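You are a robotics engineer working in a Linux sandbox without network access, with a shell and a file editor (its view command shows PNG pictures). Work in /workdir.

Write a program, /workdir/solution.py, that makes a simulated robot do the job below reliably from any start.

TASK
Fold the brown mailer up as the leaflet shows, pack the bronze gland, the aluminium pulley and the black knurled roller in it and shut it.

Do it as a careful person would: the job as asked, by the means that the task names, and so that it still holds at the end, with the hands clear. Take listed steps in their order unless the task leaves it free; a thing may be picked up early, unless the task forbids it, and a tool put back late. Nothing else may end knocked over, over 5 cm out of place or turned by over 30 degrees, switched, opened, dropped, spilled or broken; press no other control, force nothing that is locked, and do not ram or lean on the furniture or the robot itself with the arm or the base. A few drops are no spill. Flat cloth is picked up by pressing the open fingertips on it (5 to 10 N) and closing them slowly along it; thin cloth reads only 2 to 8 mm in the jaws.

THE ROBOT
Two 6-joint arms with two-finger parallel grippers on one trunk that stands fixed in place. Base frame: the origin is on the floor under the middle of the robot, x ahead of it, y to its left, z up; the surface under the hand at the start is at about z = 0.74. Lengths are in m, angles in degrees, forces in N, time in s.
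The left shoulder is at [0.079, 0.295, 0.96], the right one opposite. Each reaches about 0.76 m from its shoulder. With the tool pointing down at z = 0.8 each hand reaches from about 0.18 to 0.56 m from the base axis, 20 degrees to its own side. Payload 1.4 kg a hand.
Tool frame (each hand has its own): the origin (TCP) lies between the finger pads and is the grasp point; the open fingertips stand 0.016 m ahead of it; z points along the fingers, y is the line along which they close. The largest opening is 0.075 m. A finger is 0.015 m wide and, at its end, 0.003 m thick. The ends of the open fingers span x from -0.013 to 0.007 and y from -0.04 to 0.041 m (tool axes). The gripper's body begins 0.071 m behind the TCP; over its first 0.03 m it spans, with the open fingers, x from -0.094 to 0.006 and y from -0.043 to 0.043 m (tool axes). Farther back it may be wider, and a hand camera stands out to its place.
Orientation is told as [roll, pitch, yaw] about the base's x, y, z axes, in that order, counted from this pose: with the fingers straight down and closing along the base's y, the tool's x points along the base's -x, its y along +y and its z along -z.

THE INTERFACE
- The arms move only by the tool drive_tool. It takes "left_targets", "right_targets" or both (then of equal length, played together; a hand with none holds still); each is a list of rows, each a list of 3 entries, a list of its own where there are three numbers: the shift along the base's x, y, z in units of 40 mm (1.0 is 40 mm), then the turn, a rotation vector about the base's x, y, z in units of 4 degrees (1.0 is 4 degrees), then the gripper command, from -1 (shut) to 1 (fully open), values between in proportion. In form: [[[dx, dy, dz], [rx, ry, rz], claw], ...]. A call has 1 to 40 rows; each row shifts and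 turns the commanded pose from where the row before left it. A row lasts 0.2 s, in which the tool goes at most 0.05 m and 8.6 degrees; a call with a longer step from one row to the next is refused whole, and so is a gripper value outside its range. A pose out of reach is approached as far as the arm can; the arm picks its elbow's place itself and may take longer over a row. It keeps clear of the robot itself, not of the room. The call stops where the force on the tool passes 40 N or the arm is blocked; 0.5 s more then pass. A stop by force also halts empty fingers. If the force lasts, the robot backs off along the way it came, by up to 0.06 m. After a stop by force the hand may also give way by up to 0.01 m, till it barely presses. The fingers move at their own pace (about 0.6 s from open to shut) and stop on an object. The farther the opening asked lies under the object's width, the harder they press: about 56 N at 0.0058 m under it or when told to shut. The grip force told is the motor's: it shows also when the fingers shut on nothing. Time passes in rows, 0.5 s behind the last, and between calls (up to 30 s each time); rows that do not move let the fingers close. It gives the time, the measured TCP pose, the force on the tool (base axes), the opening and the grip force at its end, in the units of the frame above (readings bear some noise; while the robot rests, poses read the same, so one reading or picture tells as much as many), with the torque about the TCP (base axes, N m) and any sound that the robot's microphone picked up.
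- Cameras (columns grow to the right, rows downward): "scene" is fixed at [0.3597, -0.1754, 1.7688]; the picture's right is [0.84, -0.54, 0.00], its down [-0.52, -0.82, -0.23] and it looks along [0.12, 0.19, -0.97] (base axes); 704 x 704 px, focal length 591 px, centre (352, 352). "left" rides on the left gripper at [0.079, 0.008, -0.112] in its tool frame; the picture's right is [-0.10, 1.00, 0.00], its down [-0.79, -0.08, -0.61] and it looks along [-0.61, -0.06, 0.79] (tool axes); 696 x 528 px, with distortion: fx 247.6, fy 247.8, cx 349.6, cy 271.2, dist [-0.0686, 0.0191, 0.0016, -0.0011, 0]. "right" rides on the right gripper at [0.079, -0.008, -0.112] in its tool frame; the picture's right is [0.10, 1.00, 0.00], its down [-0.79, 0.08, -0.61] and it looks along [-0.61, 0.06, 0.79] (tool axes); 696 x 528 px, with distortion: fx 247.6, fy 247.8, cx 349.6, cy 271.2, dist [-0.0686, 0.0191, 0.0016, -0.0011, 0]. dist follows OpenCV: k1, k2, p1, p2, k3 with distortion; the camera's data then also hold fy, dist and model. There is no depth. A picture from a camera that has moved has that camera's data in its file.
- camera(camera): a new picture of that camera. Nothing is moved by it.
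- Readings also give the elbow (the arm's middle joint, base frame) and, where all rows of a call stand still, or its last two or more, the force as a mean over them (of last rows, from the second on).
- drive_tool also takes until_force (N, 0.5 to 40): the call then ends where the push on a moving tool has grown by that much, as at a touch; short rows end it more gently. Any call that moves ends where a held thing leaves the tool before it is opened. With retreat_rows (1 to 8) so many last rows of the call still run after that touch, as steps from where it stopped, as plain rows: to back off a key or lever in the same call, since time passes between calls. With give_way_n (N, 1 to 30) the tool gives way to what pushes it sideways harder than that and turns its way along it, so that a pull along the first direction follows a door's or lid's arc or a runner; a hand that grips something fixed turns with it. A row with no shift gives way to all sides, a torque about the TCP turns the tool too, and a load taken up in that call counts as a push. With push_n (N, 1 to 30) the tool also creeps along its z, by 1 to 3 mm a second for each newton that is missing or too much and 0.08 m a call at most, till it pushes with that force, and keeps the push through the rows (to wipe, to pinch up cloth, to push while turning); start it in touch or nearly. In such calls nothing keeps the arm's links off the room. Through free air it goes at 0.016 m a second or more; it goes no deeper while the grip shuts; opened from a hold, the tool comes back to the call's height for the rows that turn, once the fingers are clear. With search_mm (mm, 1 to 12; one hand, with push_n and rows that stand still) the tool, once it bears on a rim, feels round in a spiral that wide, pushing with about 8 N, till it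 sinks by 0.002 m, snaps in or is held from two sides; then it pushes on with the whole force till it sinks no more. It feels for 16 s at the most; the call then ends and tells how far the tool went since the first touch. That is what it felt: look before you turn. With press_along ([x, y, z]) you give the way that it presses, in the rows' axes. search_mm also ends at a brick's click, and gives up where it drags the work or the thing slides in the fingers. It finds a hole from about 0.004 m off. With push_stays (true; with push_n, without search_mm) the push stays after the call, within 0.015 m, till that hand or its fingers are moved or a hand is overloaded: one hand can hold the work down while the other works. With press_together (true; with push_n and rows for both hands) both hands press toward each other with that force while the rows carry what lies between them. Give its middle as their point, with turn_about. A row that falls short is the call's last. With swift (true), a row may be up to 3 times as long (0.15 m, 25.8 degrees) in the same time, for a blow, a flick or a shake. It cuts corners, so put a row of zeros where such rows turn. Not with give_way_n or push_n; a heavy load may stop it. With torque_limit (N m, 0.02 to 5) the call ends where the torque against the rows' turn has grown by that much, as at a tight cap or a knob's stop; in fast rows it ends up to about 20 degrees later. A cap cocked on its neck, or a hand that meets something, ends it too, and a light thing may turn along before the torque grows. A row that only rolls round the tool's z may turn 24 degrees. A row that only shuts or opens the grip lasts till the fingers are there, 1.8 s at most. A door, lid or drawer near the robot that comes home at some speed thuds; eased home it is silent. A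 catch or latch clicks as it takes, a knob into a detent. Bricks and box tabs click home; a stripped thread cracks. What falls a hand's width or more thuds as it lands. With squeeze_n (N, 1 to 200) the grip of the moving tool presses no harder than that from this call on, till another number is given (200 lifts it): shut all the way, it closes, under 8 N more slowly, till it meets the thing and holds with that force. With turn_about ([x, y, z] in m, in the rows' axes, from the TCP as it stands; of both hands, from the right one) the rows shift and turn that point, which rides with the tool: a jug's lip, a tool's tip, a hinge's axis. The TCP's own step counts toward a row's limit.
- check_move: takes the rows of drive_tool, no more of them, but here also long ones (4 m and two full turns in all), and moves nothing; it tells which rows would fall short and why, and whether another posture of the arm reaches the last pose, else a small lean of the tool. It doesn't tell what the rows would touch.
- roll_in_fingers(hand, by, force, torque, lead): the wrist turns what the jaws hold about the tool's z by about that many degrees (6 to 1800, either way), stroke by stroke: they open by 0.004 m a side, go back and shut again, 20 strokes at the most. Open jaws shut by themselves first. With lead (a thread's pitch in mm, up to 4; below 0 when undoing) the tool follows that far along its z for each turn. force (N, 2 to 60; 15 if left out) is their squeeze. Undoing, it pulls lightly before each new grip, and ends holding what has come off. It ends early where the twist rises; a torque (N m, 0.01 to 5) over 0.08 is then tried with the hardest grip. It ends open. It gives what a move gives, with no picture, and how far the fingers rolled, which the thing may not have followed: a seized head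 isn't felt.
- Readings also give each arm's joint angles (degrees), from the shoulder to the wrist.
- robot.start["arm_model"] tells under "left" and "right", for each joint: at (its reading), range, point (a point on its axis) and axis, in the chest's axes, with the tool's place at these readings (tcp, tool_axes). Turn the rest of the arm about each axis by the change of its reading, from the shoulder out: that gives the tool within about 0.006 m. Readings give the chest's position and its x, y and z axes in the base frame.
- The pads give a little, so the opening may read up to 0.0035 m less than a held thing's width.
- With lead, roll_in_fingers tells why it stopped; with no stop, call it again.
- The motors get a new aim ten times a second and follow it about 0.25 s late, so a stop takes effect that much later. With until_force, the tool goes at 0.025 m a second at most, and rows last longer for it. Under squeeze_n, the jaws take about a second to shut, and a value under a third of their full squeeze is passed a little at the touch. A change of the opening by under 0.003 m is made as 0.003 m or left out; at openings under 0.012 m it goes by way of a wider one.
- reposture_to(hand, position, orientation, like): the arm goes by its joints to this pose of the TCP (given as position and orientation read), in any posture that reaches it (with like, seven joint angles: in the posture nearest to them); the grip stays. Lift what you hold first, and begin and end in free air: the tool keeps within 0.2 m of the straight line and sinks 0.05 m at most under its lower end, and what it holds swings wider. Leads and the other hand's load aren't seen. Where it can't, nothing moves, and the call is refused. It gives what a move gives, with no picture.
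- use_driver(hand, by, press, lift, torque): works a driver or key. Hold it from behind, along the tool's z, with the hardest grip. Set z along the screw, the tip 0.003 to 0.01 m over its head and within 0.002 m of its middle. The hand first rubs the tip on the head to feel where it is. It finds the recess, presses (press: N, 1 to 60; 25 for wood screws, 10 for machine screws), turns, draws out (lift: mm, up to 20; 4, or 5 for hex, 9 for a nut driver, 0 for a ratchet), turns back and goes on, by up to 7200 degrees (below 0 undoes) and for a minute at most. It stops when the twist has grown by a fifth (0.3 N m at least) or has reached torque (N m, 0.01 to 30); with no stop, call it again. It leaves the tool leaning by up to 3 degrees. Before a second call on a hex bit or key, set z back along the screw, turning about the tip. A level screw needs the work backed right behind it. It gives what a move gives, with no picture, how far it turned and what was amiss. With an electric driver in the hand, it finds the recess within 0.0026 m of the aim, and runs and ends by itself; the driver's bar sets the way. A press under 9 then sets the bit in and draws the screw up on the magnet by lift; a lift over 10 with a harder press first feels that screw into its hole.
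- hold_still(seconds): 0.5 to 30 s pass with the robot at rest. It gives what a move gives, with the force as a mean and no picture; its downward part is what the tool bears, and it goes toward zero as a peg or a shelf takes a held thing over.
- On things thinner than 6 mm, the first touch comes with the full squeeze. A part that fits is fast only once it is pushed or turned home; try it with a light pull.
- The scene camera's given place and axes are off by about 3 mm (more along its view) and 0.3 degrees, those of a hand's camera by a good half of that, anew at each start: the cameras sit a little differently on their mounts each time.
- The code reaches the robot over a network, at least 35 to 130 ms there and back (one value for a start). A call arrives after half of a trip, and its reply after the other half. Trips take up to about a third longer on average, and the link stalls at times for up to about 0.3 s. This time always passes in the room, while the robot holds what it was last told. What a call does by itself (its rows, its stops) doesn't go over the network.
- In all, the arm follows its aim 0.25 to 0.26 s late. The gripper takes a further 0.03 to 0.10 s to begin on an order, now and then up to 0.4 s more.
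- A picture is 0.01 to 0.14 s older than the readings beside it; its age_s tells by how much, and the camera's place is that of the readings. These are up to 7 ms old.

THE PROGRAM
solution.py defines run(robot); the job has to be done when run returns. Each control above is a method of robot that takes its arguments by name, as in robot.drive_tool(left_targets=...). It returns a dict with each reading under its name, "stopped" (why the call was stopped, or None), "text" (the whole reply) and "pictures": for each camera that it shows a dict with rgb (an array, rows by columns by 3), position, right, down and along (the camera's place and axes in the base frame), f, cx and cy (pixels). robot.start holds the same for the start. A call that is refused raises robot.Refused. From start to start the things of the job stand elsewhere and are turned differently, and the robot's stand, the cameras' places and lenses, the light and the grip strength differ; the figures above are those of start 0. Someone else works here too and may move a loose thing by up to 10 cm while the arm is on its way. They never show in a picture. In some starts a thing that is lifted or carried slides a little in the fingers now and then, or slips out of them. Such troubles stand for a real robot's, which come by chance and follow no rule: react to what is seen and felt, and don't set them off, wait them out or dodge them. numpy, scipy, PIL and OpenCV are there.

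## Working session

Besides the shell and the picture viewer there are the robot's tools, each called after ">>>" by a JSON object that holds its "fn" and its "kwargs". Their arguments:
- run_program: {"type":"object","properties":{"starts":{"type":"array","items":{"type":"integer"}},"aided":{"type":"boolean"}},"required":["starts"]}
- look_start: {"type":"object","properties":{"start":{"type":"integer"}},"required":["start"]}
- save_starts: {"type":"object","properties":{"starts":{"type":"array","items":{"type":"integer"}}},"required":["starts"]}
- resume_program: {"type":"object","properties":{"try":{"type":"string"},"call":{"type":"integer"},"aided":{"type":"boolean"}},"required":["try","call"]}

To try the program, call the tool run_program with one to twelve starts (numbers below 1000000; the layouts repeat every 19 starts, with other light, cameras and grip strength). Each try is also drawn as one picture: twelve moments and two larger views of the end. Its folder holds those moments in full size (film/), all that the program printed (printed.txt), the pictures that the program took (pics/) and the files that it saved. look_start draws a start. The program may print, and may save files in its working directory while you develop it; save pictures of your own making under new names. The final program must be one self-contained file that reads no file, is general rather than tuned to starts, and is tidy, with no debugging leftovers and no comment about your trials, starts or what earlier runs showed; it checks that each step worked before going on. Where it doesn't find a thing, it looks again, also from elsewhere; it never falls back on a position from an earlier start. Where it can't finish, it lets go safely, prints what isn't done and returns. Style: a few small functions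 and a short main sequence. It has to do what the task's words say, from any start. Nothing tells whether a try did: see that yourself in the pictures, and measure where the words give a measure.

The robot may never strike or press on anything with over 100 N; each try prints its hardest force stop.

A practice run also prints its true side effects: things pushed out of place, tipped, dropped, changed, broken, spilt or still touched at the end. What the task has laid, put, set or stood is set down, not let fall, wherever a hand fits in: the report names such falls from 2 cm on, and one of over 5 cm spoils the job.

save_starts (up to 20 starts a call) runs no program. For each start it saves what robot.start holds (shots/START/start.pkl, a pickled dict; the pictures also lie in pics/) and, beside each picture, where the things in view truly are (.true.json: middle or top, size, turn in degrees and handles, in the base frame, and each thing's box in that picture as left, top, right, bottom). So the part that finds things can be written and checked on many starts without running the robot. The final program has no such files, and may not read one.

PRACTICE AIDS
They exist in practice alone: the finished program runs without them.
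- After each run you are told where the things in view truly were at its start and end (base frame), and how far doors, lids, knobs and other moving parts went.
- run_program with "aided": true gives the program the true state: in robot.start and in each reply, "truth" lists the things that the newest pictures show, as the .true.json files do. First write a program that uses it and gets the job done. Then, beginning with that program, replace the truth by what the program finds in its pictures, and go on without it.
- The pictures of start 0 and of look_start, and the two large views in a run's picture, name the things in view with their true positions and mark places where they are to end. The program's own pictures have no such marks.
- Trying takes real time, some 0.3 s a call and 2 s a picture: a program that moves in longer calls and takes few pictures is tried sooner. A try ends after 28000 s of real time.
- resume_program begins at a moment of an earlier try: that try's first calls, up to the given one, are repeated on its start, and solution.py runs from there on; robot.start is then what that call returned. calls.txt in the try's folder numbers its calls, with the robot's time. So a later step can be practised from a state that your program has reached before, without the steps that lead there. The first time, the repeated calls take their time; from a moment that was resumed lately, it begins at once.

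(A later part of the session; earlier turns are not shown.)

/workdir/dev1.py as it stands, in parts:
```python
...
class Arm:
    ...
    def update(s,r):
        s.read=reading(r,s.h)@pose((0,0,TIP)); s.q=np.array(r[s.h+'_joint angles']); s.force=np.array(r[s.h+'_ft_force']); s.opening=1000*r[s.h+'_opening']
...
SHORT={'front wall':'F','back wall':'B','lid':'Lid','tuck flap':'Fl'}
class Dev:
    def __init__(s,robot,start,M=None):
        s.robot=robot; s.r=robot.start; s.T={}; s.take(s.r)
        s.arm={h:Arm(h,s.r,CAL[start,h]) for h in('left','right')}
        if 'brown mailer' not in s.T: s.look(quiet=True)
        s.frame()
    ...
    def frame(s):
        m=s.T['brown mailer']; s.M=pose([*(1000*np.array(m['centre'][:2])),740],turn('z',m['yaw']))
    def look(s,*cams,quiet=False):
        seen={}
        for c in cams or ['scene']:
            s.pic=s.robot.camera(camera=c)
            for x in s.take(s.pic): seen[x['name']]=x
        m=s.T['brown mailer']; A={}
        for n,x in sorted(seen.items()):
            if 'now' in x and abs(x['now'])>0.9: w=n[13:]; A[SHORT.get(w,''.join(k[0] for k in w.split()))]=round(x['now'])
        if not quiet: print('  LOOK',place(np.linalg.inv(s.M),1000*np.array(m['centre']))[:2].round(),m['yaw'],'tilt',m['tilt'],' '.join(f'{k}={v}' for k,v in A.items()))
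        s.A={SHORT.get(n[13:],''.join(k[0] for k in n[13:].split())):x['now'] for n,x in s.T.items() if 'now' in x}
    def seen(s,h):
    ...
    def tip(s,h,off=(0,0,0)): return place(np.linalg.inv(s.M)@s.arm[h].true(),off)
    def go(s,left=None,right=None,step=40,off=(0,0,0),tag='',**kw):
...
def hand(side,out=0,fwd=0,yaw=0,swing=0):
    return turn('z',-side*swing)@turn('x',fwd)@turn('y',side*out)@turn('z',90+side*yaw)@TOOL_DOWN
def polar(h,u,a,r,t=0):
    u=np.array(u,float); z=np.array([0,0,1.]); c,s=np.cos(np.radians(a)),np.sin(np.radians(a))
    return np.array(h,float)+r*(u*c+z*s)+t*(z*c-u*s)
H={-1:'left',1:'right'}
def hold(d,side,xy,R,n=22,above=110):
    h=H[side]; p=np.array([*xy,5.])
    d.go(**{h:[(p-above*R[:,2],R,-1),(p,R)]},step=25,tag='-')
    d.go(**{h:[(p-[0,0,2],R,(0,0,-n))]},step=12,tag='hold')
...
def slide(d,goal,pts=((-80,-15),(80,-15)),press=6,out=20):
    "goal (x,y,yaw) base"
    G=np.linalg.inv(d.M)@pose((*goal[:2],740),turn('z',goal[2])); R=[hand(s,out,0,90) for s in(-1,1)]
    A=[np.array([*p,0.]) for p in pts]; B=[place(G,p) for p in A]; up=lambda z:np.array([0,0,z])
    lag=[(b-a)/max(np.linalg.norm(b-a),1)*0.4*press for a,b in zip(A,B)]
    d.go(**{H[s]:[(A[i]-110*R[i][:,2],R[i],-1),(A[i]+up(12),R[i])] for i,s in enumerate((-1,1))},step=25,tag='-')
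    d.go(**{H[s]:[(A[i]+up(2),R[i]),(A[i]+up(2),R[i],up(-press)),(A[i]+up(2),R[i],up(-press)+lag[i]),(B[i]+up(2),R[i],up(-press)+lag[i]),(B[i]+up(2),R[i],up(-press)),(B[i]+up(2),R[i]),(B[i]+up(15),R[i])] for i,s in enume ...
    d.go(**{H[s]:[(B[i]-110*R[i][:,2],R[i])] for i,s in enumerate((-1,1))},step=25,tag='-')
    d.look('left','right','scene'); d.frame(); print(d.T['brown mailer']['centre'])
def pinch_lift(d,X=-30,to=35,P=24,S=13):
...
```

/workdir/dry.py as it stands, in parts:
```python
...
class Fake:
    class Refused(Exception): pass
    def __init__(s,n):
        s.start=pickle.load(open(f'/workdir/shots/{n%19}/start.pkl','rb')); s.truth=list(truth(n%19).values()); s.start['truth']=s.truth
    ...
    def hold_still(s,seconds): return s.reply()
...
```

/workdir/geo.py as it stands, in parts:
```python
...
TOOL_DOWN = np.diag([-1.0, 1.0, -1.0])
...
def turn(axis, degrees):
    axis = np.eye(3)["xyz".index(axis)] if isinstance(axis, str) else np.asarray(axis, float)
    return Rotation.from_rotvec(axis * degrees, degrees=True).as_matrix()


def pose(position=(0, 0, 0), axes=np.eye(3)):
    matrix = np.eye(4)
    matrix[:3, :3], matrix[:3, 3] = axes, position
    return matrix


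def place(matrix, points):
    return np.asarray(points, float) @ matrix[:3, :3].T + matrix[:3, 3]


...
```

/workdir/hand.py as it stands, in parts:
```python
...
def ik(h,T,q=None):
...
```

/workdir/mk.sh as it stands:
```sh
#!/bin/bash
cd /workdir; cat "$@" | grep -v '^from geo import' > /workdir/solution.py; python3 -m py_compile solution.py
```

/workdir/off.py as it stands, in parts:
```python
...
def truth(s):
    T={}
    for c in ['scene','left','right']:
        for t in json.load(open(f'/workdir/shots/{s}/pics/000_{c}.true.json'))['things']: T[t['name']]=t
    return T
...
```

>>> {"fn": "run_program", "kwargs": {"starts": [10], "aided": true}}

```text
start 10: the program ran to its end; ended at 94 s after 59 calls; force stops 0; side effects: parts mailer back is still touched; picture: runs/030_start10/film.png
truly, at the start (base frame, m): brown mailer middle [0.371, 0.037, 0.741], turned -101.0 degrees; bronze gland middle [0.336, 0.265, 0.748], turned -47.0 degrees; brown mailer inside top [0.375, 0.036, 0.743], turned -101.0 degrees; aluminium pulley middle [0.535, 0.243, 0.748], turned -148.0 degrees; black knurled roller middle [0.556, -0.235, 0.748], turned 101.0 degrees; brown mailer right outer wall middle [0.346, -0.092, 0.741], turned to -0.0 degrees (shut 90.0, open 0.0); brown mailer left front ear middle [0.31, 0.17, 0.741], turned to -0.0 degrees (shut 90.0, open 0.0); brown mailer right wall top middle [0.339, -0.128, 0.741], turned to 0.0 degrees (shut 90.0, open 0.0); brown mailer left outer wall middle [0.397, 0.166, 0.741], turned to -0.0 degrees (shut 90.0, open 0.0); brown mailer left wall top middle [0.404, 0.201, 0.741], turned to 0.0 degrees (shut 90.0, open 0.0); brown mailer right front ear middle [0.265, -0.064, 0.741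], turned to -0.0 degrees (shut 90.0, open 0.0); brown mailer right inner wall middle [0.333, -0.163, 0.741], turned to 0.0 degrees (shut 90.0, open 0.0); brown mailer left inner wall middle [0.41, 0.236, 0.741], turned to 0.0 degrees (shut 90.0, open 0.0); brown mailer right back ear middle [0.433, -0.096, 0.741], turned to 0.0 degrees (shut 90.0, open 0.0); brown mailer left back ear middle [0.478, 0.137, 0.741], turned to 0.0 degrees (shut 90.0, open 0.0); brown mailer front wall middle [0.286, 0.053, 0.741], turned to 0.0 degrees (shut 90.0, open 0.0)
truly, at the end (base frame, m): brown mailer middle [0.376, 0.027, 0.742], turned -100.0 degrees; bronze gland middle [0.336, 0.265, 0.748], turned -47.0 degrees; brown mailer inside top [0.38, 0.026, 0.743], turned -100.0 degrees; aluminium pulley middle [0.535, 0.243, 0.748], turned -148.0 degrees; black knurled roller middle [0.556, -0.235, 0.748], turned 101.0 degrees; brown mailer back wall middle [0.462, 0.011, 0.741], turned to -0.0 degrees (shut 90.0, open 0.0); brown mailer right back ear middle [0.439, -0.105, 0.742], turned to 0.0 degrees (shut 90.0, open 0.0); brown mailer right outer wall middle [0.352, -0.102, 0.742], turned to 0.0 degrees (shut 90.0, open 0.0); brown mailer left back ear middle [0.482, 0.128, 0.742], turned to 0.0 degrees (shut 90.0, open 0.0); brown mailer right wall top middle [0.346, -0.138, 0.742], turned to -0.0 degrees (shut 90.0, open 0.0); brown mailer lid middle [0.546, -0.004, 0.741], turned to 0.0 degrees (shut 90.0, open 0.0); brown mailer right lid wing middle [0.526, -0.114, 0.742], turned to 0.0 degrees (shut 90.0, open 0.0); brown mailer right inner wall middle [0.339, -0.173, 0.742], turned to -0.0 degrees (shut 90.0, open 0.0); brown mailer left outer wall middle [0.4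, 0.156, 0.742], turned to 0.0 degrees (shut 90.0, open 0.0); brown mailer left lid wing middle [0.566, 0.105, 0.742], turned to 0.0 degrees (shut 90.0, open 0.0); brown mailer front wall middle [0.291, 0.043, 0.742], turned to -0.0 degrees (shut 90.0, open 0.0)
truly, parts that move: brown mailer right outer wall turns from 90 (shut) to 0 (open) degrees: -0 at the start, -0 to -0 on the way, 0 at the end; brown mailer left front ear turns from 90 (shut) to 0 (open) degrees: -0 at the start, -0 to -0 on the way, -0 at the end; brown mailer right wall top turns from 90 (shut) to 0 (open) degrees: 0 at the start, 0 to 0 on the way, -0 at the end; brown mailer left outer wall turns from 90 (shut) to 0 (open) degrees: -0 at the start, -0 to -0 on the way, 0 at the end; brown mailer left wall top turns from 90 (shut) to 0 (open) degrees: 0 at the start, 0 to 0 on the way, -0 at the end; brown mailer right front ear turns from 90 (shut) to 0 (open) degrees: -0 at the start, -0 to -0 on the way, 0 at the end; brown mailer right inner wall turns from 90 (shut) to 0 (open) degrees: 0 at the start, 0 to 0 on the way, -0 at the end; brown mailer left inner wall turns from 90 (shut) to 0 (open) degrees: 0 at the start, 0 to 0 on the way, 0 at the end
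  GAP left [ 16.6 -59.6 -80.2]
- l [20.5 50.6 90.6] F[-0.2 -1.7  0.8] o75 : row 7 (row 7: joint 4 at its end (1 is at the shoulder); short by 0.029 m and 1.0 degrees)
- l [24.  52.8 84.4] F[-0.3 -0.5 -0.1] o75 : row 2 (row 2: joint 4 at its end (1 is at the shoulder); short by 0.01 m and 0.0 degrees)
- l [30.6 54.2 61.3] F[-0.  -0.4  0.8] o45 : row 1 (row 1: joint 4 at its end (1 is at the shoulder); short by 0.012 m and 1.0 degrees)
rolled l [47.8 55.5 40.2] F[-0.2 -0.9  0.2] o19 : row 3 (row 3: the arm can't take that pose from this posture; short by 0.011 m and 1.0 degrees)
  LOOK [0. 0.] -101.0 tilt 0 
  LOOK [9. 7.] -100.0 tilt 0 
hold l [-1.2 73.5  0.1] F[-0.5 -0.9 19.6] o0
50 0.0 0.0
70 0.0 0.0
90 0.0 0.0
110 0.0 0.0
130 0.0 0.0
150 0.0 0.0
170 0.0 0.0
  LOOK [9. 7.] -100.0 tilt 0 
0.0
```

```bash
cd /workdir && cat > /tmp/ws.py <<'EOF'
import sys; sys.path.insert(0,'/workdir')
from hand import *
print('rho:',*[f'{r:9d}' for r in range(250,751,50)])
for z in(0,60,120,180,240):
    row=[]
    for r in range(250,751,50):
        ok=[]; q=None
        for l in range(90,-75,-5):
            q,e=ik('left',pose((60+r,300,740+z),turn('y',-l)@TOOL_DOWN),q)
            if e<1: ok.append(l)
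        row.append(f'{min(ok)}..{max(ok)}' if ok else '-')
    print(f'z={z:3d}',*[f'{x:>9s}' for x in row])
EOF
python3 /tmp/ws.py
```

```text
rho:       250       300       350       400       450       500       550       600       650       700       750
z=  0         -         -   -30..60   -20..65    -5..70     5..75    15..80    25..90    40..90    50..90    70..90
z= 60         -         -   -25..65   -15..70    -5..75     5..80    15..85    30..90    40..90    50..90    65..90
z=120   -35..55   -25..60   -20..75   -10..75     0..80    10..85    20..90    30..90    40..90    55..90    70..90
z=180   -20..70   -15..70   -10..80     0..85     5..90    15..90    25..90    35..90    45..90    55..90    70..90
z=240    -5..85    -5..85     0..90     5..90    15..90    20..90    30..90    40..90    50..90    60..90    75..90
```

```bash
cd /workdir
cat > e.py <<'EOF'
def run(robot):
    d=Dev(robot,10); Y=-78
    d.go(right=[([200,-30,110],hand(1,40,0,0))],tag='-')
    R=lambda a:hand(-1,-a,0,0); s=np.sign(R(0)[0,1]); at=(0,39*s,0); p=np.array([-76,Y,3.]); P=14
    d.go(left=[(p+[0,0,60],R(-2),1),(p+[0,0,8],R(-2))],off=at,tag='-')
    d.go(left=[(p,R(-2)),(p,R(-2),(0,0,-P))],off=at,step=10,tag='-')
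    d.go(left=[(p,R(-2),-1,(0,0,-P))],off=at,squeeze_n=8,tag='-'); o=d.arm['left'].opening
    d.go(left=[(p,R(a),(0,0,-P)) for a in np.linspace(3,35,6)],off=(0,s*(o/2+2),0),step=10,tag='rolled'); d.look('right','left')
    d.go(left=[(p,R(35),1,(0,0,-6))],off=at,squeeze_n=200,tag='-'); d.go(left=[(p,R(35)),(p+[0,0,60],R(35))],off=at,tag='-'); d.look('right','left')
    h=(-95,Y,1.5); u=(-1,0,0); Rf=lambda a:hand(-1,np.interp(a,[90,130],[50,20]),0,0)
    d.go(left=[([-170,Y,70],Rf(0),-1),([-160,Y,3],Rf(0))],step=15,tag='-')
    hold(d,1,(10,-70),hand(1,40,0,0),above=70,n=20)
    C=lambda a,f=1.5:(polar(h,u,a,42,-3.5),Rf(a),polar((0,0,0),u,a,0,f))
    last=10
    for top in (50,70,90,110,130,150,170):
        d.go(left=[C(a) for a in np.linspace(last,top,8)],step=8,tag='-'); d.look('left','right',quiet=True); a=d.A['lfe']
        last=max(10,top*.6-25)
        d.go(left=[C(a,0) for a in np.linspace(top,last,6)],step=10,tag='-'); d.look('left','right',quiet=True); print(top,a,d.A['lfe'])
    robot.hold_still(seconds=30); d.look('left','right'); print(d.A['lfe'])
EOF
./mk.sh geo.py fit0.py cal.py dev1.py e.py; python3 dry.py 10
```

```text
dry ok 24 calls 58 scall 9 e.py:[12, -19]  r keepout=-10@7/10 cam
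call 10 e.py:[12, -18]  r keepout=-38@10/10 cam
```

```bash
cd /workdir && sed -i 's/hold(d,1,(10,-70)/hold(d,1,(10,-20)/' e.py && ./mk.sh geo.py fit0.py cal.py dev1.py e.py; python3 dry.py 10
```

```text
dry ok 24 calls 58 s
```

>>> {"fn": "run_program", "kwargs": {"starts": [10], "aided": true}}

```text
start 10: the program ran to its end; ended at 97 s after 59 calls; force stops 0; side effects: parts mailer is still touched; picture: runs/031_start10/film.png
truly, at the start (base frame, m): brown mailer middle [0.371, 0.037, 0.741], turned -101.0 degrees; bronze gland middle [0.336, 0.265, 0.748], turned -47.0 degrees; brown mailer inside top [0.375, 0.036, 0.743], turned -101.0 degrees; aluminium pulley middle [0.535, 0.243, 0.748], turned -148.0 degrees; black knurled roller middle [0.556, -0.235, 0.748], turned 101.0 degrees; brown mailer right outer wall middle [0.346, -0.092, 0.741], turned to -0.0 degrees (shut 90.0, open 0.0); brown mailer left front ear middle [0.31, 0.17, 0.741], turned to -0.0 degrees (shut 90.0, open 0.0); brown mailer right wall top middle [0.339, -0.128, 0.741], turned to 0.0 degrees (shut 90.0, open 0.0); brown mailer left outer wall middle [0.397, 0.166, 0.741], turned to -0.0 degrees (shut 90.0, open 0.0); brown mailer left wall top middle [0.404, 0.201, 0.741], turned to 0.0 degrees (shut 90.0, open 0.0); brown mailer right front ear middle [0.265, -0.064, 0.741], turned to -0.0 degrees (shut 90.0, open 0.0); brown mailer right inner wall middle [0.333, -0.163, 0.741], turned to 0.0 degrees (shut 90.0, open 0.0); brown mailer left inner wall middle [0.41, 0.236, 0.741], turned to 0.0 degrees (shut 90.0, open 0.0); brown mailer right back ear middle [0.433, -0.096, 0.741], turned to 0.0 degrees (shut 90.0, open 0.0); brown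 mailer left back ear middle [0.478, 0.137, 0.741], turned to 0.0 degrees (shut 90.0, open 0.0); brown mailer front wall middle [0.286, 0.053, 0.741], turned to 0.0 degrees (shut 90.0, open 0.0)
truly, at the end (base frame, m): brown mailer middle [0.372, 0.037, 0.741], turned -101.0 degrees; bronze gland middle [0.336, 0.265, 0.748], turned -47.0 degrees; brown mailer inside top [0.376, 0.037, 0.743], turned -101.0 degrees; aluminium pulley middle [0.535, 0.243, 0.748], turned -148.0 degrees; black knurled roller middle [0.556, -0.235, 0.748], turned 101.0 degrees; brown mailer left front ear middle [0.306, 0.147, 0.765], turned to 88.3 degrees (shut 90.0, open 0.0); brown mailer front wall middle [0.287, 0.054, 0.741], turned to 0.0 degrees (shut 90.0, open 0.0); brown mailer left outer wall middle [0.397, 0.166, 0.741], turned to 0.0 degrees (shut 90.0, open 0.0); brown mailer left wall top middle [0.404, 0.202, 0.741], turned to -0.0 degrees (shut 90.0, open 0.0); brown mailer back wall middle [0.458, 0.021, 0.741], turned to -0.0 degrees (shut 90.0, open 0.0); brown mailer right outer wall middle [0.347, -0.092, 0.741], turned to 0.0 degrees (shut 90.0, open 0.0); brown mailer right front ear middle [0.265, -0.063, 0.742], turned to 0.0 degrees (shut 90.0, open 0.0); brown mailer left inner wall middle [0.411, 0.237, 0.742], turned to -0.0 degrees (shut 90.0, open 0.0); brown mailer right back ear middle [0.433, -0.096, 0.742], turned to 0.0 degrees (shut 90.0, open 0.0); brown mailer right wall top middle [0.34, -0.127, 0.742], turned to -0.0 degrees (shut 90.0, open 0.0); brown mailer left back ear middle [0.479, 0.138, 0.742], turned to 0.0 degrees (shut 90.0, open 0.0)
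truly, parts that move: brown mailer right outer wall turns from 90 (shut) to 0 (open) degrees: -0 at the start, -0 to -0 on the way, 0 at the end; brown mailer left front ear turns from 90 (shut) to 0 (open) degrees: -0 at the start, -0 to 167 on the way, 88.3 at the end; brown mailer right wall top turns from 90 (shut) to 0 (open) degrees: 0 at the start, 0 to 0 on the way, -0 at the end; brown mailer left outer wall turns from 90 (shut) to 0 (open) degrees: -0 at the start, -0 to -0 on the way, 0 at the end; brown mailer left wall top turns from 90 (shut) to 0 (open) degrees: 0 at the start, 0 to 0 on the way, -0 at the end; brown mailer right front ear turns from 90 (shut) to 0 (open) degrees: -0 at the start, -0 to -0 on the way, 0 at the end; brown mailer right inner wall turns from 90 (shut) to 0 (open) degrees: 0 at the start, 0 to 0 on the way, -0 at the end; brown mailer left inner wall turns from 90 (shut) to 0 (open) degrees: 0 at the start, 0 to 0 on the way, -0 at the end
rolled l [-74.2 -76.6  -1.2] F[-0.9 -2.2 12.7] o46
  LOOK [1. 1.] -101.0 tilt 0 lfe=8
  LOOK [1. 1.] -101.0 tilt 0 lfe=8
hold r [ 14.1 -23.    2.3] F[ 1.4 -0.  22. ] o0
50 44.7 19.9
70 64.6 30.6
90 85.4 42.1
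110 110.0 55.5
130 131.6 67.5
150 146.8 77.2
170 167.0 88.3
  LOOK [-0.  1.] -101.0 tilt 0 lfe=88
88.3
```

```bash
cd /workdir
python3 - <<'EOF'
from off import *
for s in range(19):
    T=truth(s); o=[]
    for n in('bronze gland','aluminium pulley','black knurled roller'):
        if n in T: c=1000*np.array(T[n]['centre'][:2]); o.append(f"{c.round().astype(int)} r{min(np.hypot(c[0]-60,c[1]-y) for y in(300,-300)):.0f}")
        else: o.append('?')
    print(s,(1000*np.array(T['brown mailer']['centre'][:2])).astype(int),T['brown mailer']['yaw'],*o,[n for n in T if 'mailer' not in n and n.split()[-1] not in('gland','pulley','roller')])
EOF
python3 - <<'EOF'
from PIL import Image
W=Image.new('RGB',(5*320,4*320))
for s in range(19): W.paste(Image.open(f'/workdir/shots/{s}/pics/000_scene.png').resize((320,320),Image.LANCZOS),((s%5)*320,(s//5)*320))
W.save('/workdir/v/a.png')
EOF
```

```text
0 [438  74] -60.0 [469 304] r409 [770 261] r711 [ 632 -307] r572 []
1 [400 -45] -100.0 [366 366] r313 [541 176] r497 [ 541 -247] r484 []
2 [456 145] -171.0 [443 372] r390 [562 320] r502 [ 416 -260] r358 []
3 [ 432 -168] -40.0 [375 171] r340 [547 244] r490 [ 476 -385] r425 []
4 [500  -4] 35.0 [380 416] r340 [486 318] r426 [ 382 -178] r344 []
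5 [394  85] -47.0 [487 342] r429 [339 380] r290 [ 581 -125] r550 []
6 [525  49] 106.0 [621 323] r561 [325 308] r265 [ 372 -167] r339 []
7 [269 -10] -84.0 [514 248] r457 [586 149] r547 [ 381 -418] r342 []
8 [358 -80] -30.0 [319 351] r264 [505 363] r449 [ 428 -306] r368 []
9 [ 425 -101] -96.0 [473 302] r413 [536 180] r491 [ 561 -396] r510 []
10 [371  37] -101.0 [336 265] r278 [535 243] r478 [ 556 -235] r500 []
11 [399  38] -85.0 [603 240] r546 [517 208] r466 [ 636 -250] r578 []
12 [475  12] 62.0 [477 348] r420 [478 262] r420 [ 645 -257] r587 []
13 [302  59] -103.0 [531 331] r472 [428 360] r373 [ 456 -191] r411 []
14 [471 -88] -27.0 [360 215] r312 [474 243] r418 [ 498 -361] r442 []
15 [548  84] 131.0 [366 162] r336 [528 380] r475 [ 431 -221] r379 []
16 [313  54] -97.0 [540 201] r490 [314 379] r266 [ 449 -222] r397 []
17 [396 111] -131.0 [441 463] r414 [311 430] r283 [ 507 -155] r470 []
18 [282 126] -102.0 [497 301] r437 [447 465] r421 [ 455 -144] r425 []
```

View /workdir/v/a.png

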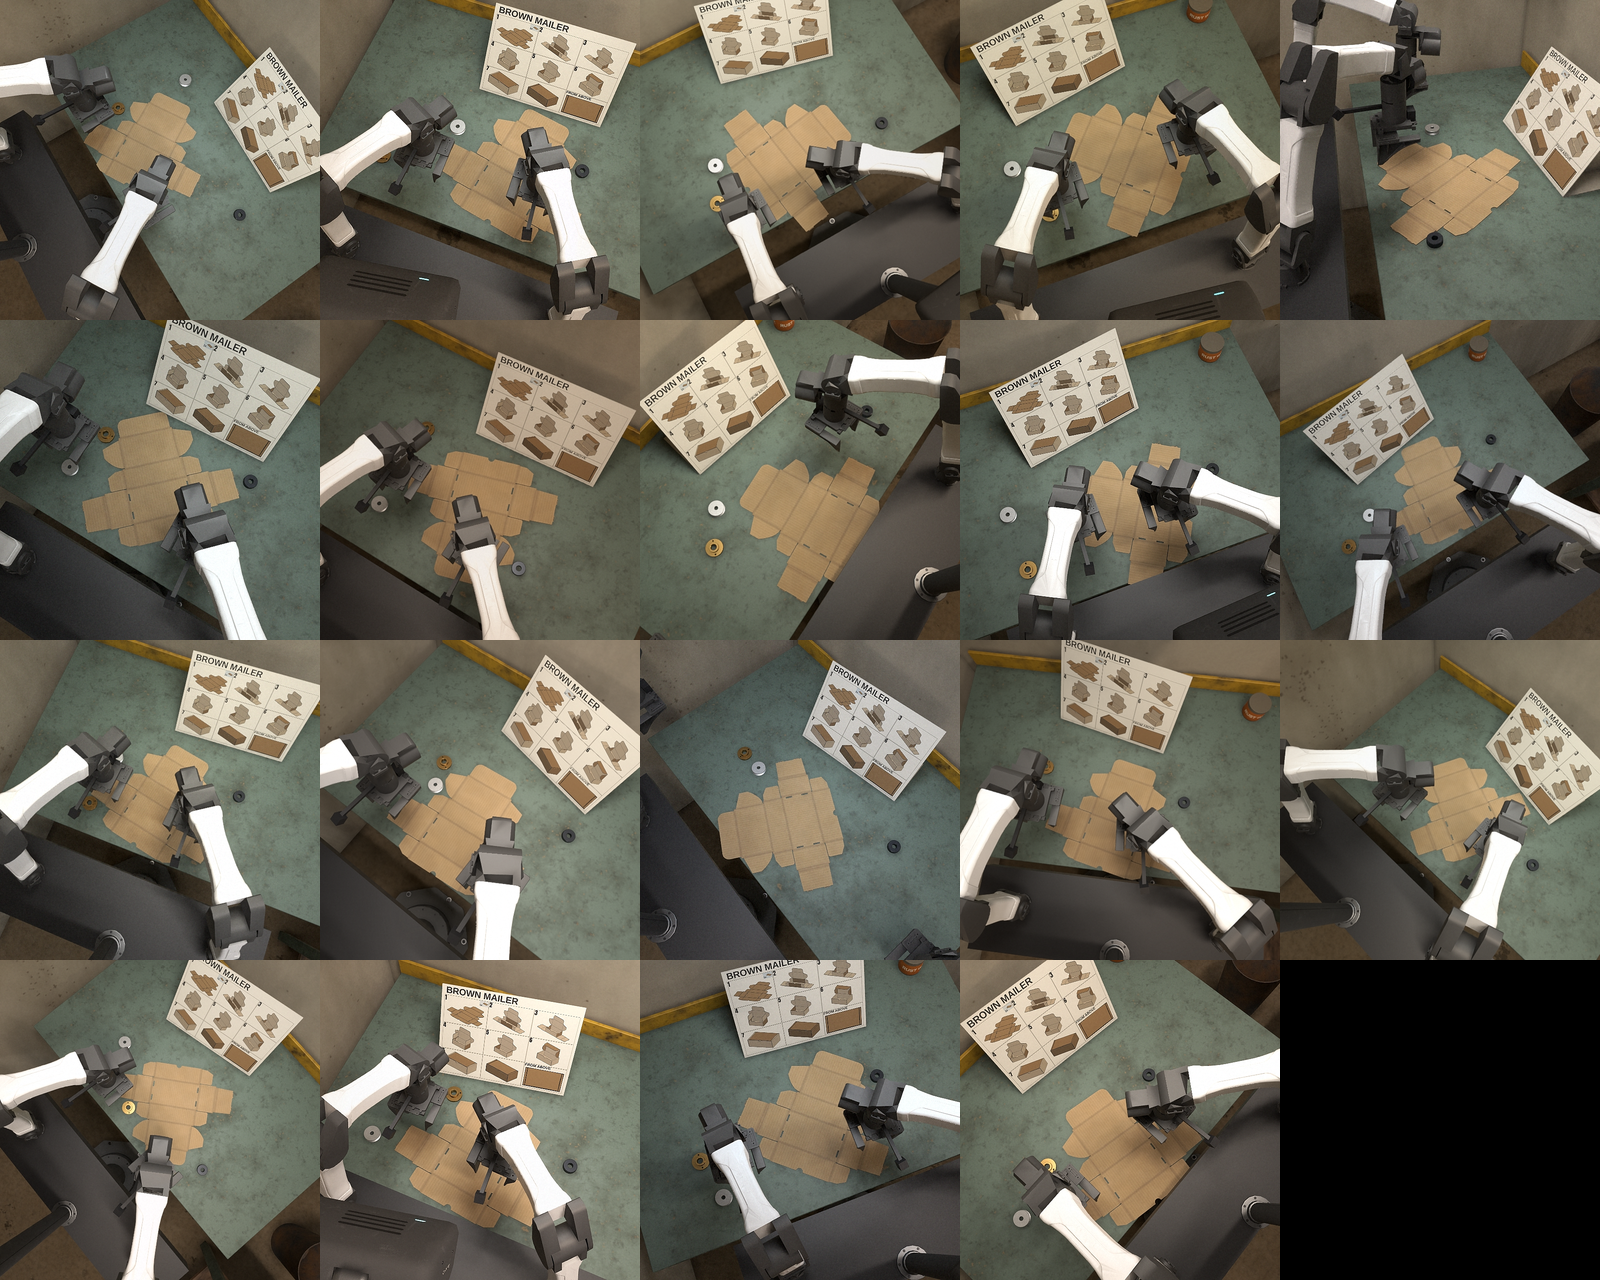

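```bash
cd /workdir && cat >> dev1.py <<'EOF'
V=lambda *a:np.array(a,float)
def radial(side,xy):
    v=V(*xy[:2])-[60,-300*side]; return turn('z',np.degrees(np.arctan2(v[1],v[0])))@turn('y',-np.interp(np.hypot(*v),[380,500,600,700],[0,22,37,52]))@TOOL_DOWN
def park(d):
    M=d.M; d.M=pose((0,0,740)); P=lambda n:1000*np.array(d.T[n]['centre'][:2])
    d.go(**{H[s]:[(V(330,-s*300,170),radial(s,(330,-s*300)),1)] for s in(-1,1)},tag='-'); d.look(quiet=True)
    for n,s,to in(('bronze gland',-1,(350,440)),('aluminium pulley',-1,(450,440)),('black knurled roller',1,(380,-440))):
        h=H[s]; p=V(*P(n),3); R=radial(s,p); p=p+6*R[:,2]*[1,1,0]; q=V(*to,3); Q=radial(s,q)
        d.go(**{h:[(p+[0,0,60],R,1),(p+[0,0,20],R),(p,R)]},step=30,tag='-'); d.go(**{h:[(p,R,-1)]},squeeze_n=30,tag='-')
        d.go(**{h:[(p+[0,0,30],R),(q+[0,0,30],Q),(q+[0,0,10],Q),(q,Q)]},step=30,tag='-'); d.go(**{h:[(q,Q,1)]},squeeze_n=200,tag='-'); d.go(**{h:[(q+[0,0,90],Q)]},tag='-')
    d.M=M
EOF
cat > e.py <<'EOF'
def run(robot):
    d=Dev(robot,10); park(d); slide(d,(360,20,-120),pts=((-110,0),(110,0)))
    X=-111; at=(0,39,0); p=V(X,48.5,3); P=24; R=lambda a:hand(-1,0,a,90); at=(0,-39,0)
    d.go(right=[([180,0,110],hand(1,45,0,90))],tag='-')
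    d.go(left=[(p+[0,0,50],R(-2),1),(p+[0,0,8],R(-2))],off=at,tag='above'); d.look('left')
    d.go(left=[(p,R(-2)),(p,R(-2),(0,0,-P))],off=at,step=10); d.look('left')
    d.go(left=[(p,R(-2),-1,(0,0,-P))],off=at,squeeze_n=14); d.look('left')
    for a in (8,16,25,35,45,55):
        o=d.arm['left'].opening
        d.go(left=[(p,R(a),(0,0,-P),dict(M=(0.25,0,0)))],off=(0,-o/2-2,0),step=10,tag=f'a={a}'); d.look('right',quiet=True); print('   ',d.A['B'],d.A['lbe'],d.A['low'],d.r['left_grip_force'])
    d.look('left','right')
    d.go(left=[(p,R(a),1,(0,0,-10))],off=at,squeeze_n=200); d.look('left','right')
EOF
./mk.sh geo.py fit0.py cal.py dev1.py e.py; python3 dry.py 10
```

```text
Traceback (most recent call last):
  File "/workdir/dry.py", line 48, in <module>
    with contextlib.redirect_stdout(io.StringIO()): m.run(f)
                                                    ~~~~~^^^
  File "/workdir/solution.py", line 311, in run
    d.go(left=[(p,R(a),(0,0,-P),dict(M=(0.25,0,0)))],off=(0,-o/2-2,0),step=10,tag=f'a={a}'); d.look('right',quiet=True); print('   ',d.A['B'],d.A['lbe'],d.A['low'],d.r['left_grip_force'])
                                                                                                                                     ~~~^^^^^
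KeyError: 'B'
```

```bash
cd /workdir && python3 - <<'EOF'
s=open('dev1.py').read()
s=s.replace("s.A={SHORT.get(n[13:],''.join(k[0] for k in n[13:].split())):x['now'] for n,x in s.T.items() if 'now' in x}","s.A=__import__('collections').defaultdict(lambda:getattr(s.robot,'angle',0),{SHORT.get(n[13:],''.join(k[0] for k in n[13:].split())):x['now'] for n,x in s.T.items() if 'now' in x and not hasattr(s.robot,'angle')})")
s=s.replace("    d.look('left','right','scene'); d.frame(); print(","    if hasattr(d.robot,'angle'): d.T['brown mailer'].update(centre=[goal[0]/1000,goal[1]/1000,.741],yaw=goal[2])\n    d.look('left','right','scene'); d.frame(); print(")
open('dev1.py','w').write(s)
s=open('dry.py').read()
s=s.replace("    class Refused(Exception): pass","    class Refused(Exception): pass\n    angle=60")
open('dry.py','w').write(s)
EOF
./mk.sh geo.py fit0.py cal.py dev1.py e.py; python3 dry.py 10
```

```text
dry ok 30 calls 54 scall 20 e.py:[4]  r keepout=-4@4/4 cam
```

```bash
cd /workdir && sed -i 's/right=\[(\[180,0,110\]/right=[([180,70,110]/' e.py && ./mk.sh geo.py fit0.py cal.py dev1.py e.py; python3 dry.py 10
```

```text
dry ok 30 calls 54 s
```

>>> {"fn": "run_program", "kwargs": {"starts": [10], "aided": true}}

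```text
start 10: the program ran to its end; ended at 64 s after 42 calls; force stops 0; side effects: parts mailer left side is still touched; picture: runs/032_start10/film.png
truly, at the start (base frame, m): brown mailer middle [0.371, 0.037, 0.741], turned -101.0 degrees; bronze gland middle [0.336, 0.265, 0.748], turned -47.0 degrees; brown mailer inside top [0.375, 0.036, 0.743], turned -101.0 degrees; aluminium pulley middle [0.535, 0.243, 0.748], turned -148.0 degrees; black knurled roller middle [0.556, -0.235, 0.748], turned 101.0 degrees; brown mailer right outer wall middle [0.346, -0.092, 0.741], turned to -0.0 degrees (shut 90.0, open 0.0); brown mailer left front ear middle [0.31, 0.17, 0.741], turned to -0.0 degrees (shut 90.0, open 0.0); brown mailer right wall top middle [0.339, -0.128, 0.741], turned to 0.0 degrees (shut 90.0, open 0.0); brown mailer left outer wall middle [0.397, 0.166, 0.741], turned to -0.0 degrees (shut 90.0, open 0.0); brown mailer left wall top middle [0.404, 0.201, 0.741], turned to 0.0 degrees (shut 90.0, open 0.0); brown mailer right front ear middle [0.265, -0.064, 0.741], turned to -0.0 degrees (shut 90.0, open 0.0); brown mailer right inner wall middle [0.333, -0.163, 0.741], turned to 0.0 degrees (shut 90.0, open 0.0); brown mailer left inner wall middle [0.41, 0.236, 0.741], turned to 0.0 degrees (shut 90.0, open 0.0); brown mailer right back ear middle [0.433, -0.096, 0.741], turned to 0.0 degrees (shut 90.0, open 0.0); brown mailer left back ear middle [0.478, 0.137, 0.741], turned to 0.0 degrees (shut 90.0, open 0.0); brown mailer front wall middle [0.286, 0.053, 0.741], turned to 0.0 degrees (shut 90.0, open 0.0)
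truly, at the end (base frame, m): brown mailer middle [0.369, 0.027, 0.742], turned -109.0 degrees; bronze gland middle [0.347, 0.439, 0.748], turned -14.0 degrees; brown mailer inside top [0.373, 0.025, 0.743], turned -109.0 degrees; aluminium pulley middle [0.451, 0.439, 0.748], turned -122.0 degrees; black knurled roller middle [0.383, -0.437, 0.748], turned 70.0 degrees; brown mailer left outer wall middle [0.413, 0.151, 0.741], turned to -0.0 degrees (shut 90.0, open 0.0); brown mailer left back ear middle [0.489, 0.11, 0.742], turned to 0.0 degrees (shut 90.0, open 0.0); brown mailer left wall top middle [0.425, 0.185, 0.742], turned to 0.1 degrees (shut 90.0, open 0.0); brown mailer left inner wall middle [0.437, 0.219, 0.742], turned to 0.0 degrees (shut 90.0, open 0.0); brown mailer back wall middle [0.451, -0.002, 0.742], turned to 0.4 degrees (shut 90.0, open 0.0); brown mailer left front ear middle [0.328, 0.167, 0.742], turned to 0.1 degrees (shut 90.0, open 0.0); brown mailer left lid wing middle [0.569, 0.074, 0.742], turned to 0.8 degrees (shut 90.0, open 0.0); brown mailer right inner wall middle [0.301, -0.165, 0.742], turned to 0.0 degrees (shut 90.0, open 0.0); brown mailer right wall top middle [0.313, -0.132, 0.742], turned to 0.0 degrees (shut 90.0, open 0.0); brown mailer right back ear middle [0.41, -0.114, 0.742], turned to 0.0 degrees (shut 90.0, open 0.0); brown mailer right outer wall middle [0.325, -0.097, 0.741], turned to -0.0 degrees (shut 90.0, open 0.0)
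truly, parts that move: brown mailer right outer wall turns from 90 (shut) to 0 (open) degrees: -0 at the start, -0 to -0 on the way, -0 at the end; brown mailer left front ear turns from 90 (shut) to 0 (open) degrees: -0 at the start, -0 to 0.1 on the way, 0.1 at the end; brown mailer right wall top turns from 90 (shut) to 0 (open) degrees: 0 at the start, 0 to 0 on the way, 0 at the end; brown mailer left outer wall turns from 90 (shut) to 0 (open) degrees: -0 at the start, -0 to -0 on the way, -0 at the end; brown mailer left wall top turns from 90 (shut) to 0 (open) degrees: 0 at the start, 0 to 0.1 on the way, 0.1 at the end; brown mailer right front ear turns from 90 (shut) to 0 (open) degrees: -0 at the start, -0 to -0 on the way, 0 at the end; brown mailer right inner wall turns from 90 (shut) to 0 (open) degrees: 0 at the start, 0 to 0 on the way, 0 at the end; brown mailer left inner wall turns from 90 (shut) to 0 (open) degrees: 0 at the start, 0 to 0 on the way, 0 at the end
  GAP right [-0.2 -0.5 -7.1]
  GAP left [ 5.3 -6.4  5.1]
slide l [-90.6  21.7   9.7] F[ 0.4 -0.2 -0.8] o0 r [126.5 -40.1  12.3] F[-1.2  1.5 -0.7] o0
  LOOK [10. -4.] -109.0 tilt 0 
[0.365, 0.028, 0.742]
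above l [-110.5   50.3   15.5] F[ 0.5 -0.   1.6] o75
  LOOK [0. 0.] -109.0 tilt 0 
 l [-107.9   49.1    0.5] F[ 0.  -1.6 22.1] o75
  LOOK [1. 1.] -109.0 tilt 0 
 l [-109.3   46.     0.7] F[ 0.3 -2.2 22.8] o67
  LOOK [1. 1.] -109.0 tilt 0 
a=8 l [-109.    48.1    0.7] F[ 0.7  1.  23.7] o66
    <function Robot.__getattr__.<locals>.call at 0x7f01bb7036a0> <function Robot.__getattr__.<locals>.call at 0x7f01bb326160> <function Robot.__getattr__.<locals>.call at 0x7f01bb326020> 9.5
a=16 l [-109.7   41.3   -1.1] F[ 1.1 -3.6 27.1] o52
    <function Robot.__getattr__.<locals>.call at 0x7f01bb7036a0> <function Robot.__getattr__.<locals>.call at 0x7f01bb326020> <function Robot.__getattr__.<locals>.call at 0x7f01bb326160> 0.1
a=25 l [-109.6   33.3   -5.5] F[ 1.4 -2.2 23. ] o22
    <function Robot.__getattr__.<locals>.call at 0x7f01bb7036a0> <function Robot.__getattr__.<locals>.call at 0x7f01bb326160> <function Robot.__getattr__.<locals>.call at 0x7f01bb326020> 0.0
a=35 l [-111.4   35.4   -8.3] F[ 0.  -3.5 24.8] o0
    <function Robot.__getattr__.<locals>.call at 0x7f01bb7036a0> <function Robot.__getattr__.<locals>.call at 0x7f01bb326020> <function Robot.__getattr__.<locals>.call at 0x7f01bb326160> 4.1
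  STOP stopped in row 4 (left hand): the arm was blocked (hand on something outside); the commanded pose is now the measured one
  LOOK [-0.  4.] -109.0 tilt 0
```

```bash
cd /workdir && python3 - <<'EOF'
s=open('dev1.py').read()
s=s.replace("lambda:getattr(s.robot,'angle',0)","lambda:60*s.fake").replace("not hasattr(s.robot,'angle')","not s.fake").replace("hasattr(d.robot,'angle')","d.fake")
s=s.replace("s.robot=robot; s.r=robot.start;","s.robot=robot; s.fake=type(robot).__name__=='Fake'; s.r=robot.start;")
a=s.index("    d.go(**{H[s]:[(A[i]+up(2),R[i]),(A[i]+up(2),R[i],up(-press)),"); b=s.index("    d.go(**{H[s]:[(B[i]-110")
s=s[:a]+'''    S=list(enumerate((-1,1)))
    d.go(**{H[s]:[(A[i]+up(2),R[i]),(A[i]+up(2),R[i],up(-press))] for i,s in S},step=10,tag='down')
    A=[d.tip(H[s])*[1,1,0] for i,s in S]; B=[place(G,p) for p in A]; E=[np.zeros(3)]*2
    for k in range(3):
        d.go(**{H[s]:[(B[i]+E[i]+up(2),R[i],up(-press)+lag[i])] for i,s in S},step=10,tag='-')
        e=[(B[i]-d.tip(H[s]))*[1,1,0]*(not d.fake) for i,s in S]; E=[E[i]+e[i] for i,s in S]; print('  lag',*e); d.look('left')
        if np.abs(e).max()<4: break
    d.go(**{H[s]:[(B[i]+up(2),R[i],up(-press)),(B[i]+up(2),R[i]),(B[i]+up(15),R[i])] for i,s in S},step=15,tag='-')
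'''+s[b:]
open('dev1.py','w').write(s)
EOF
cat > e.py <<'EOF'
def run(robot):
    d=Dev(robot,10); park(d); slide(d,(360,20,-120),pts=((-125,0),(125,0)),press=9)
    X=-111; p=V(X,48.5,3); P=30; R=lambda a:hand(-1,0,a,90); at=(0,-39,0)
    d.go(right=[([180,70,110],hand(1,45,0,90))],tag='-')
    d.go(left=[(p+[0,0,50],R(-2),1),(p+[0,0,8],R(-2))],off=at,tag='above')
    d.go(left=[(p,R(-2)),(p,R(-2),(0,0,-P))],off=at,step=10); d.look('left')
    d.go(left=[(p,R(-2),-1,(0,-6,-P))],off=at,squeeze_n=20); d.look('left')
    for a in (8,16,25,35,45,55):
        o=d.arm['left'].opening
        d.go(left=[(p,R(a),(0,-6,-P),dict(M=(0.25,0,0)))],off=(0,-o/2-2,0),step=10,tag=f'a={a}'); d.look('right','left',quiet=True); print('   ',d.A['B'],d.A['lbe'],d.A['low'],d.r['left_grip_force'])
        if d.A['B']<a/2: return
    d.look('left','right')
    d.go(left=[(p,R(a),1,(0,0,-10))],off=at,squeeze_n=200); d.look('left','right')
EOF
./mk.sh geo.py fit0.py cal.py dev1.py e.py; python3 dry.py 10
```

```text
dry ok 32 calls 58 scall 31 e.py:[10]  l keepout=-1@3/3 j4
call 32 e.py:[13]  l keepout=4@1/6 j4
```

>>> {"fn": "run_program", "kwargs": {"starts": [10], "aided": true}}

```text
start 10: the program ran to its end; ended at 61 s after 44 calls; force stops 0; side effects: none; picture: runs/033_start10/film.png
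truly, at the start (base frame, m): brown mailer middle [0.371, 0.037, 0.741], turned -101.0 degrees; bronze gland middle [0.336, 0.265, 0.748], turned -47.0 degrees; brown mailer inside top [0.375, 0.036, 0.743], turned -101.0 degrees; aluminium pulley middle [0.535, 0.243, 0.748], turned -148.0 degrees; black knurled roller middle [0.556, -0.235, 0.748], turned 101.0 degrees; brown mailer right outer wall middle [0.346, -0.092, 0.741], turned to -0.0 degrees (shut 90.0, open 0.0); brown mailer left front ear middle [0.31, 0.17, 0.741], turned to -0.0 degrees (shut 90.0, open 0.0); brown mailer right wall top middle [0.339, -0.128, 0.741], turned to 0.0 degrees (shut 90.0, open 0.0); brown mailer left outer wall middle [0.397, 0.166, 0.741], turned to -0.0 degrees (shut 90.0, open 0.0); brown mailer left wall top middle [0.404, 0.201, 0.741], turned to 0.0 degrees (shut 90.0, open 0.0); brown mailer right front ear middle [0.265, -0.064, 0.741], turned to -0.0 degrees (shut 90.0, open 0.0); brown mailer right inner wall middle [0.333, -0.163, 0.741], turned to 0.0 degrees (shut 90.0, open 0.0); brown mailer left inner wall middle [0.41, 0.236, 0.741], turned to 0.0 degrees (shut 90.0, open 0.0); brown mailer right back ear middle [0.433, -0.096, 0.741], turned to 0.0 degrees (shut 90.0, open 0.0); brown mailer left back ear middle [0.478, 0.137, 0.741], turned to 0.0 degrees (shut 90.0, open 0.0); brown mailer front wall middle [0.286, 0.053, 0.741], turned to 0.0 degrees (shut 90.0, open 0.0)
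truly, at the end (base frame, m): brown mailer middle [0.364, 0.024, 0.742], turned -112.0 degrees; bronze gland middle [0.348, 0.44, 0.748], turned -15.0 degrees; brown mailer inside top [0.368, 0.022, 0.743], turned -112.0 degrees; aluminium pulley middle [0.452, 0.44, 0.748], turned -122.0 degrees; black knurled roller middle [0.615, -0.309, 0.748], turned 103.0 degrees; brown mailer left back ear middle [0.488, 0.101, 0.745], turned to 0.3 degrees (shut 90.0, open 0.0); brown mailer left outer wall middle [0.414, 0.145, 0.741], turned to -0.0 degrees (shut 90.0, open 0.0); brown mailer left wall top middle [0.428, 0.179, 0.742], turned to 0.1 degrees (shut 90.0, open 0.0); brown mailer left lid wing middle [0.565, 0.061, 0.754], turned to -0.0 degrees (shut 90.0, open 0.0); brown mailer back wall middle [0.444, -0.009, 0.745], turned to 6.3 degrees (shut 90.0, open 0.0); brown mailer left inner wall middle [0.442, 0.212, 0.742], turned to -0.0 degrees (shut 90.0, open 0.0); brown mailer right back ear middle [0.398, -0.119, 0.745], turned to 0.0 degrees (shut 90.0, open 0.0); brown mailer right inner wall middle [0.286, -0.164, 0.742], turned to -0.0 degrees (shut 90.0, open 0.0); brown mailer right wall top middle [0.3, -0.131, 0.742], turned to 0.1 degrees (shut 90.0, open 0.0); brown mailer lid middle [0.523, -0.042, 0.754], turned to -0.2 degrees (shut 90.0, open 0.0); brown mailer right outer wall middle [0.314, -0.098, 0.742], turned to 0.0 degrees (shut 90.0, open 0.0)
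truly, parts that move: brown mailer right outer wall turns from 90 (shut) to 0 (open) degrees: -0 at the start, -0 to -0 on the way, 0 at the end; brown mailer left front ear turns from 90 (shut) to 0 (open) degrees: -0 at the start, -0 to -0 on the way, 0 at the end; brown mailer right wall top turns from 90 (shut) to 0 (open) degrees: 0 at the start, 0 to 0.1 on the way, 0.1 at the end; brown mailer left outer wall turns from 90 (shut) to 0 (open) degrees: -0 at the start, -0 to 0.1 on the way, -0 at the end; brown mailer left wall top turns from 90 (shut) to 0 (open) degrees: 0 at the start, 0 to 0.1 on the way, 0.1 at the end; brown mailer right front ear turns from 90 (shut) to 0 (open) degrees: -0 at the start, -0 to -0 on the way, 0 at the end; brown mailer right inner wall turns from 90 (shut) to 0 (open) degrees: 0 at the start, 0 to 0 on the way, -0 at the end; brown mailer left inner wall turns from 90 (shut) to 0 (open) degrees: 0 at the start, 0 to 0 on the way, -0 at the end
down l [-126.1   -0.8    4.2] F[-0.3  0.3 10.4] o0 r [125.9  -1.3   4.7] F[ 0.4 -1.  10. ] o0
  lag [ 9.5 16.1 -0. ] [ 4.  -6.9 -0. ]
  LOOK [ 9. -4.] -108.0 tilt 0 
  lag [ 0.7  3.4 -0. ] [ 0.1  2.2 -0. ]
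  LOOK [15. -3.] -112.0 tilt 0 
  LOOK [15. -3.] -112.0 tilt 0 
[0.365, 0.023, 0.742]
above l [-108.7   48.3   14.6] F[ 0.7  2.6 -0.2] o75
 l [-106.5   45.4   -0.4] F[ 0.4 -0.9 29.2] o75
  LOOK [0. 0.] -112.0 tilt 0 
 l [-106.7   38.2   -4.1] F[ 0.8  2.  28. ] o70
  LOOK [1. 1.] -112.0 tilt 0 
a=8 l [-107.9   36.5   -5.4] F[ 1.2  5.6 28.9] o69
    10.9 4.0 0.0 15.5
a=16 l [-107.3   35.2   -5.8] F[ 1.2  6.3 28.4] o68
    19.0 7.2 0.1 15.5
  STOP stopped in row 4 (left hand): the arm was blocked (hand on something outside); the commanded pose is now the measured one
  LOOK [-1. -1.] -112.0 tilt 0 B=6
```

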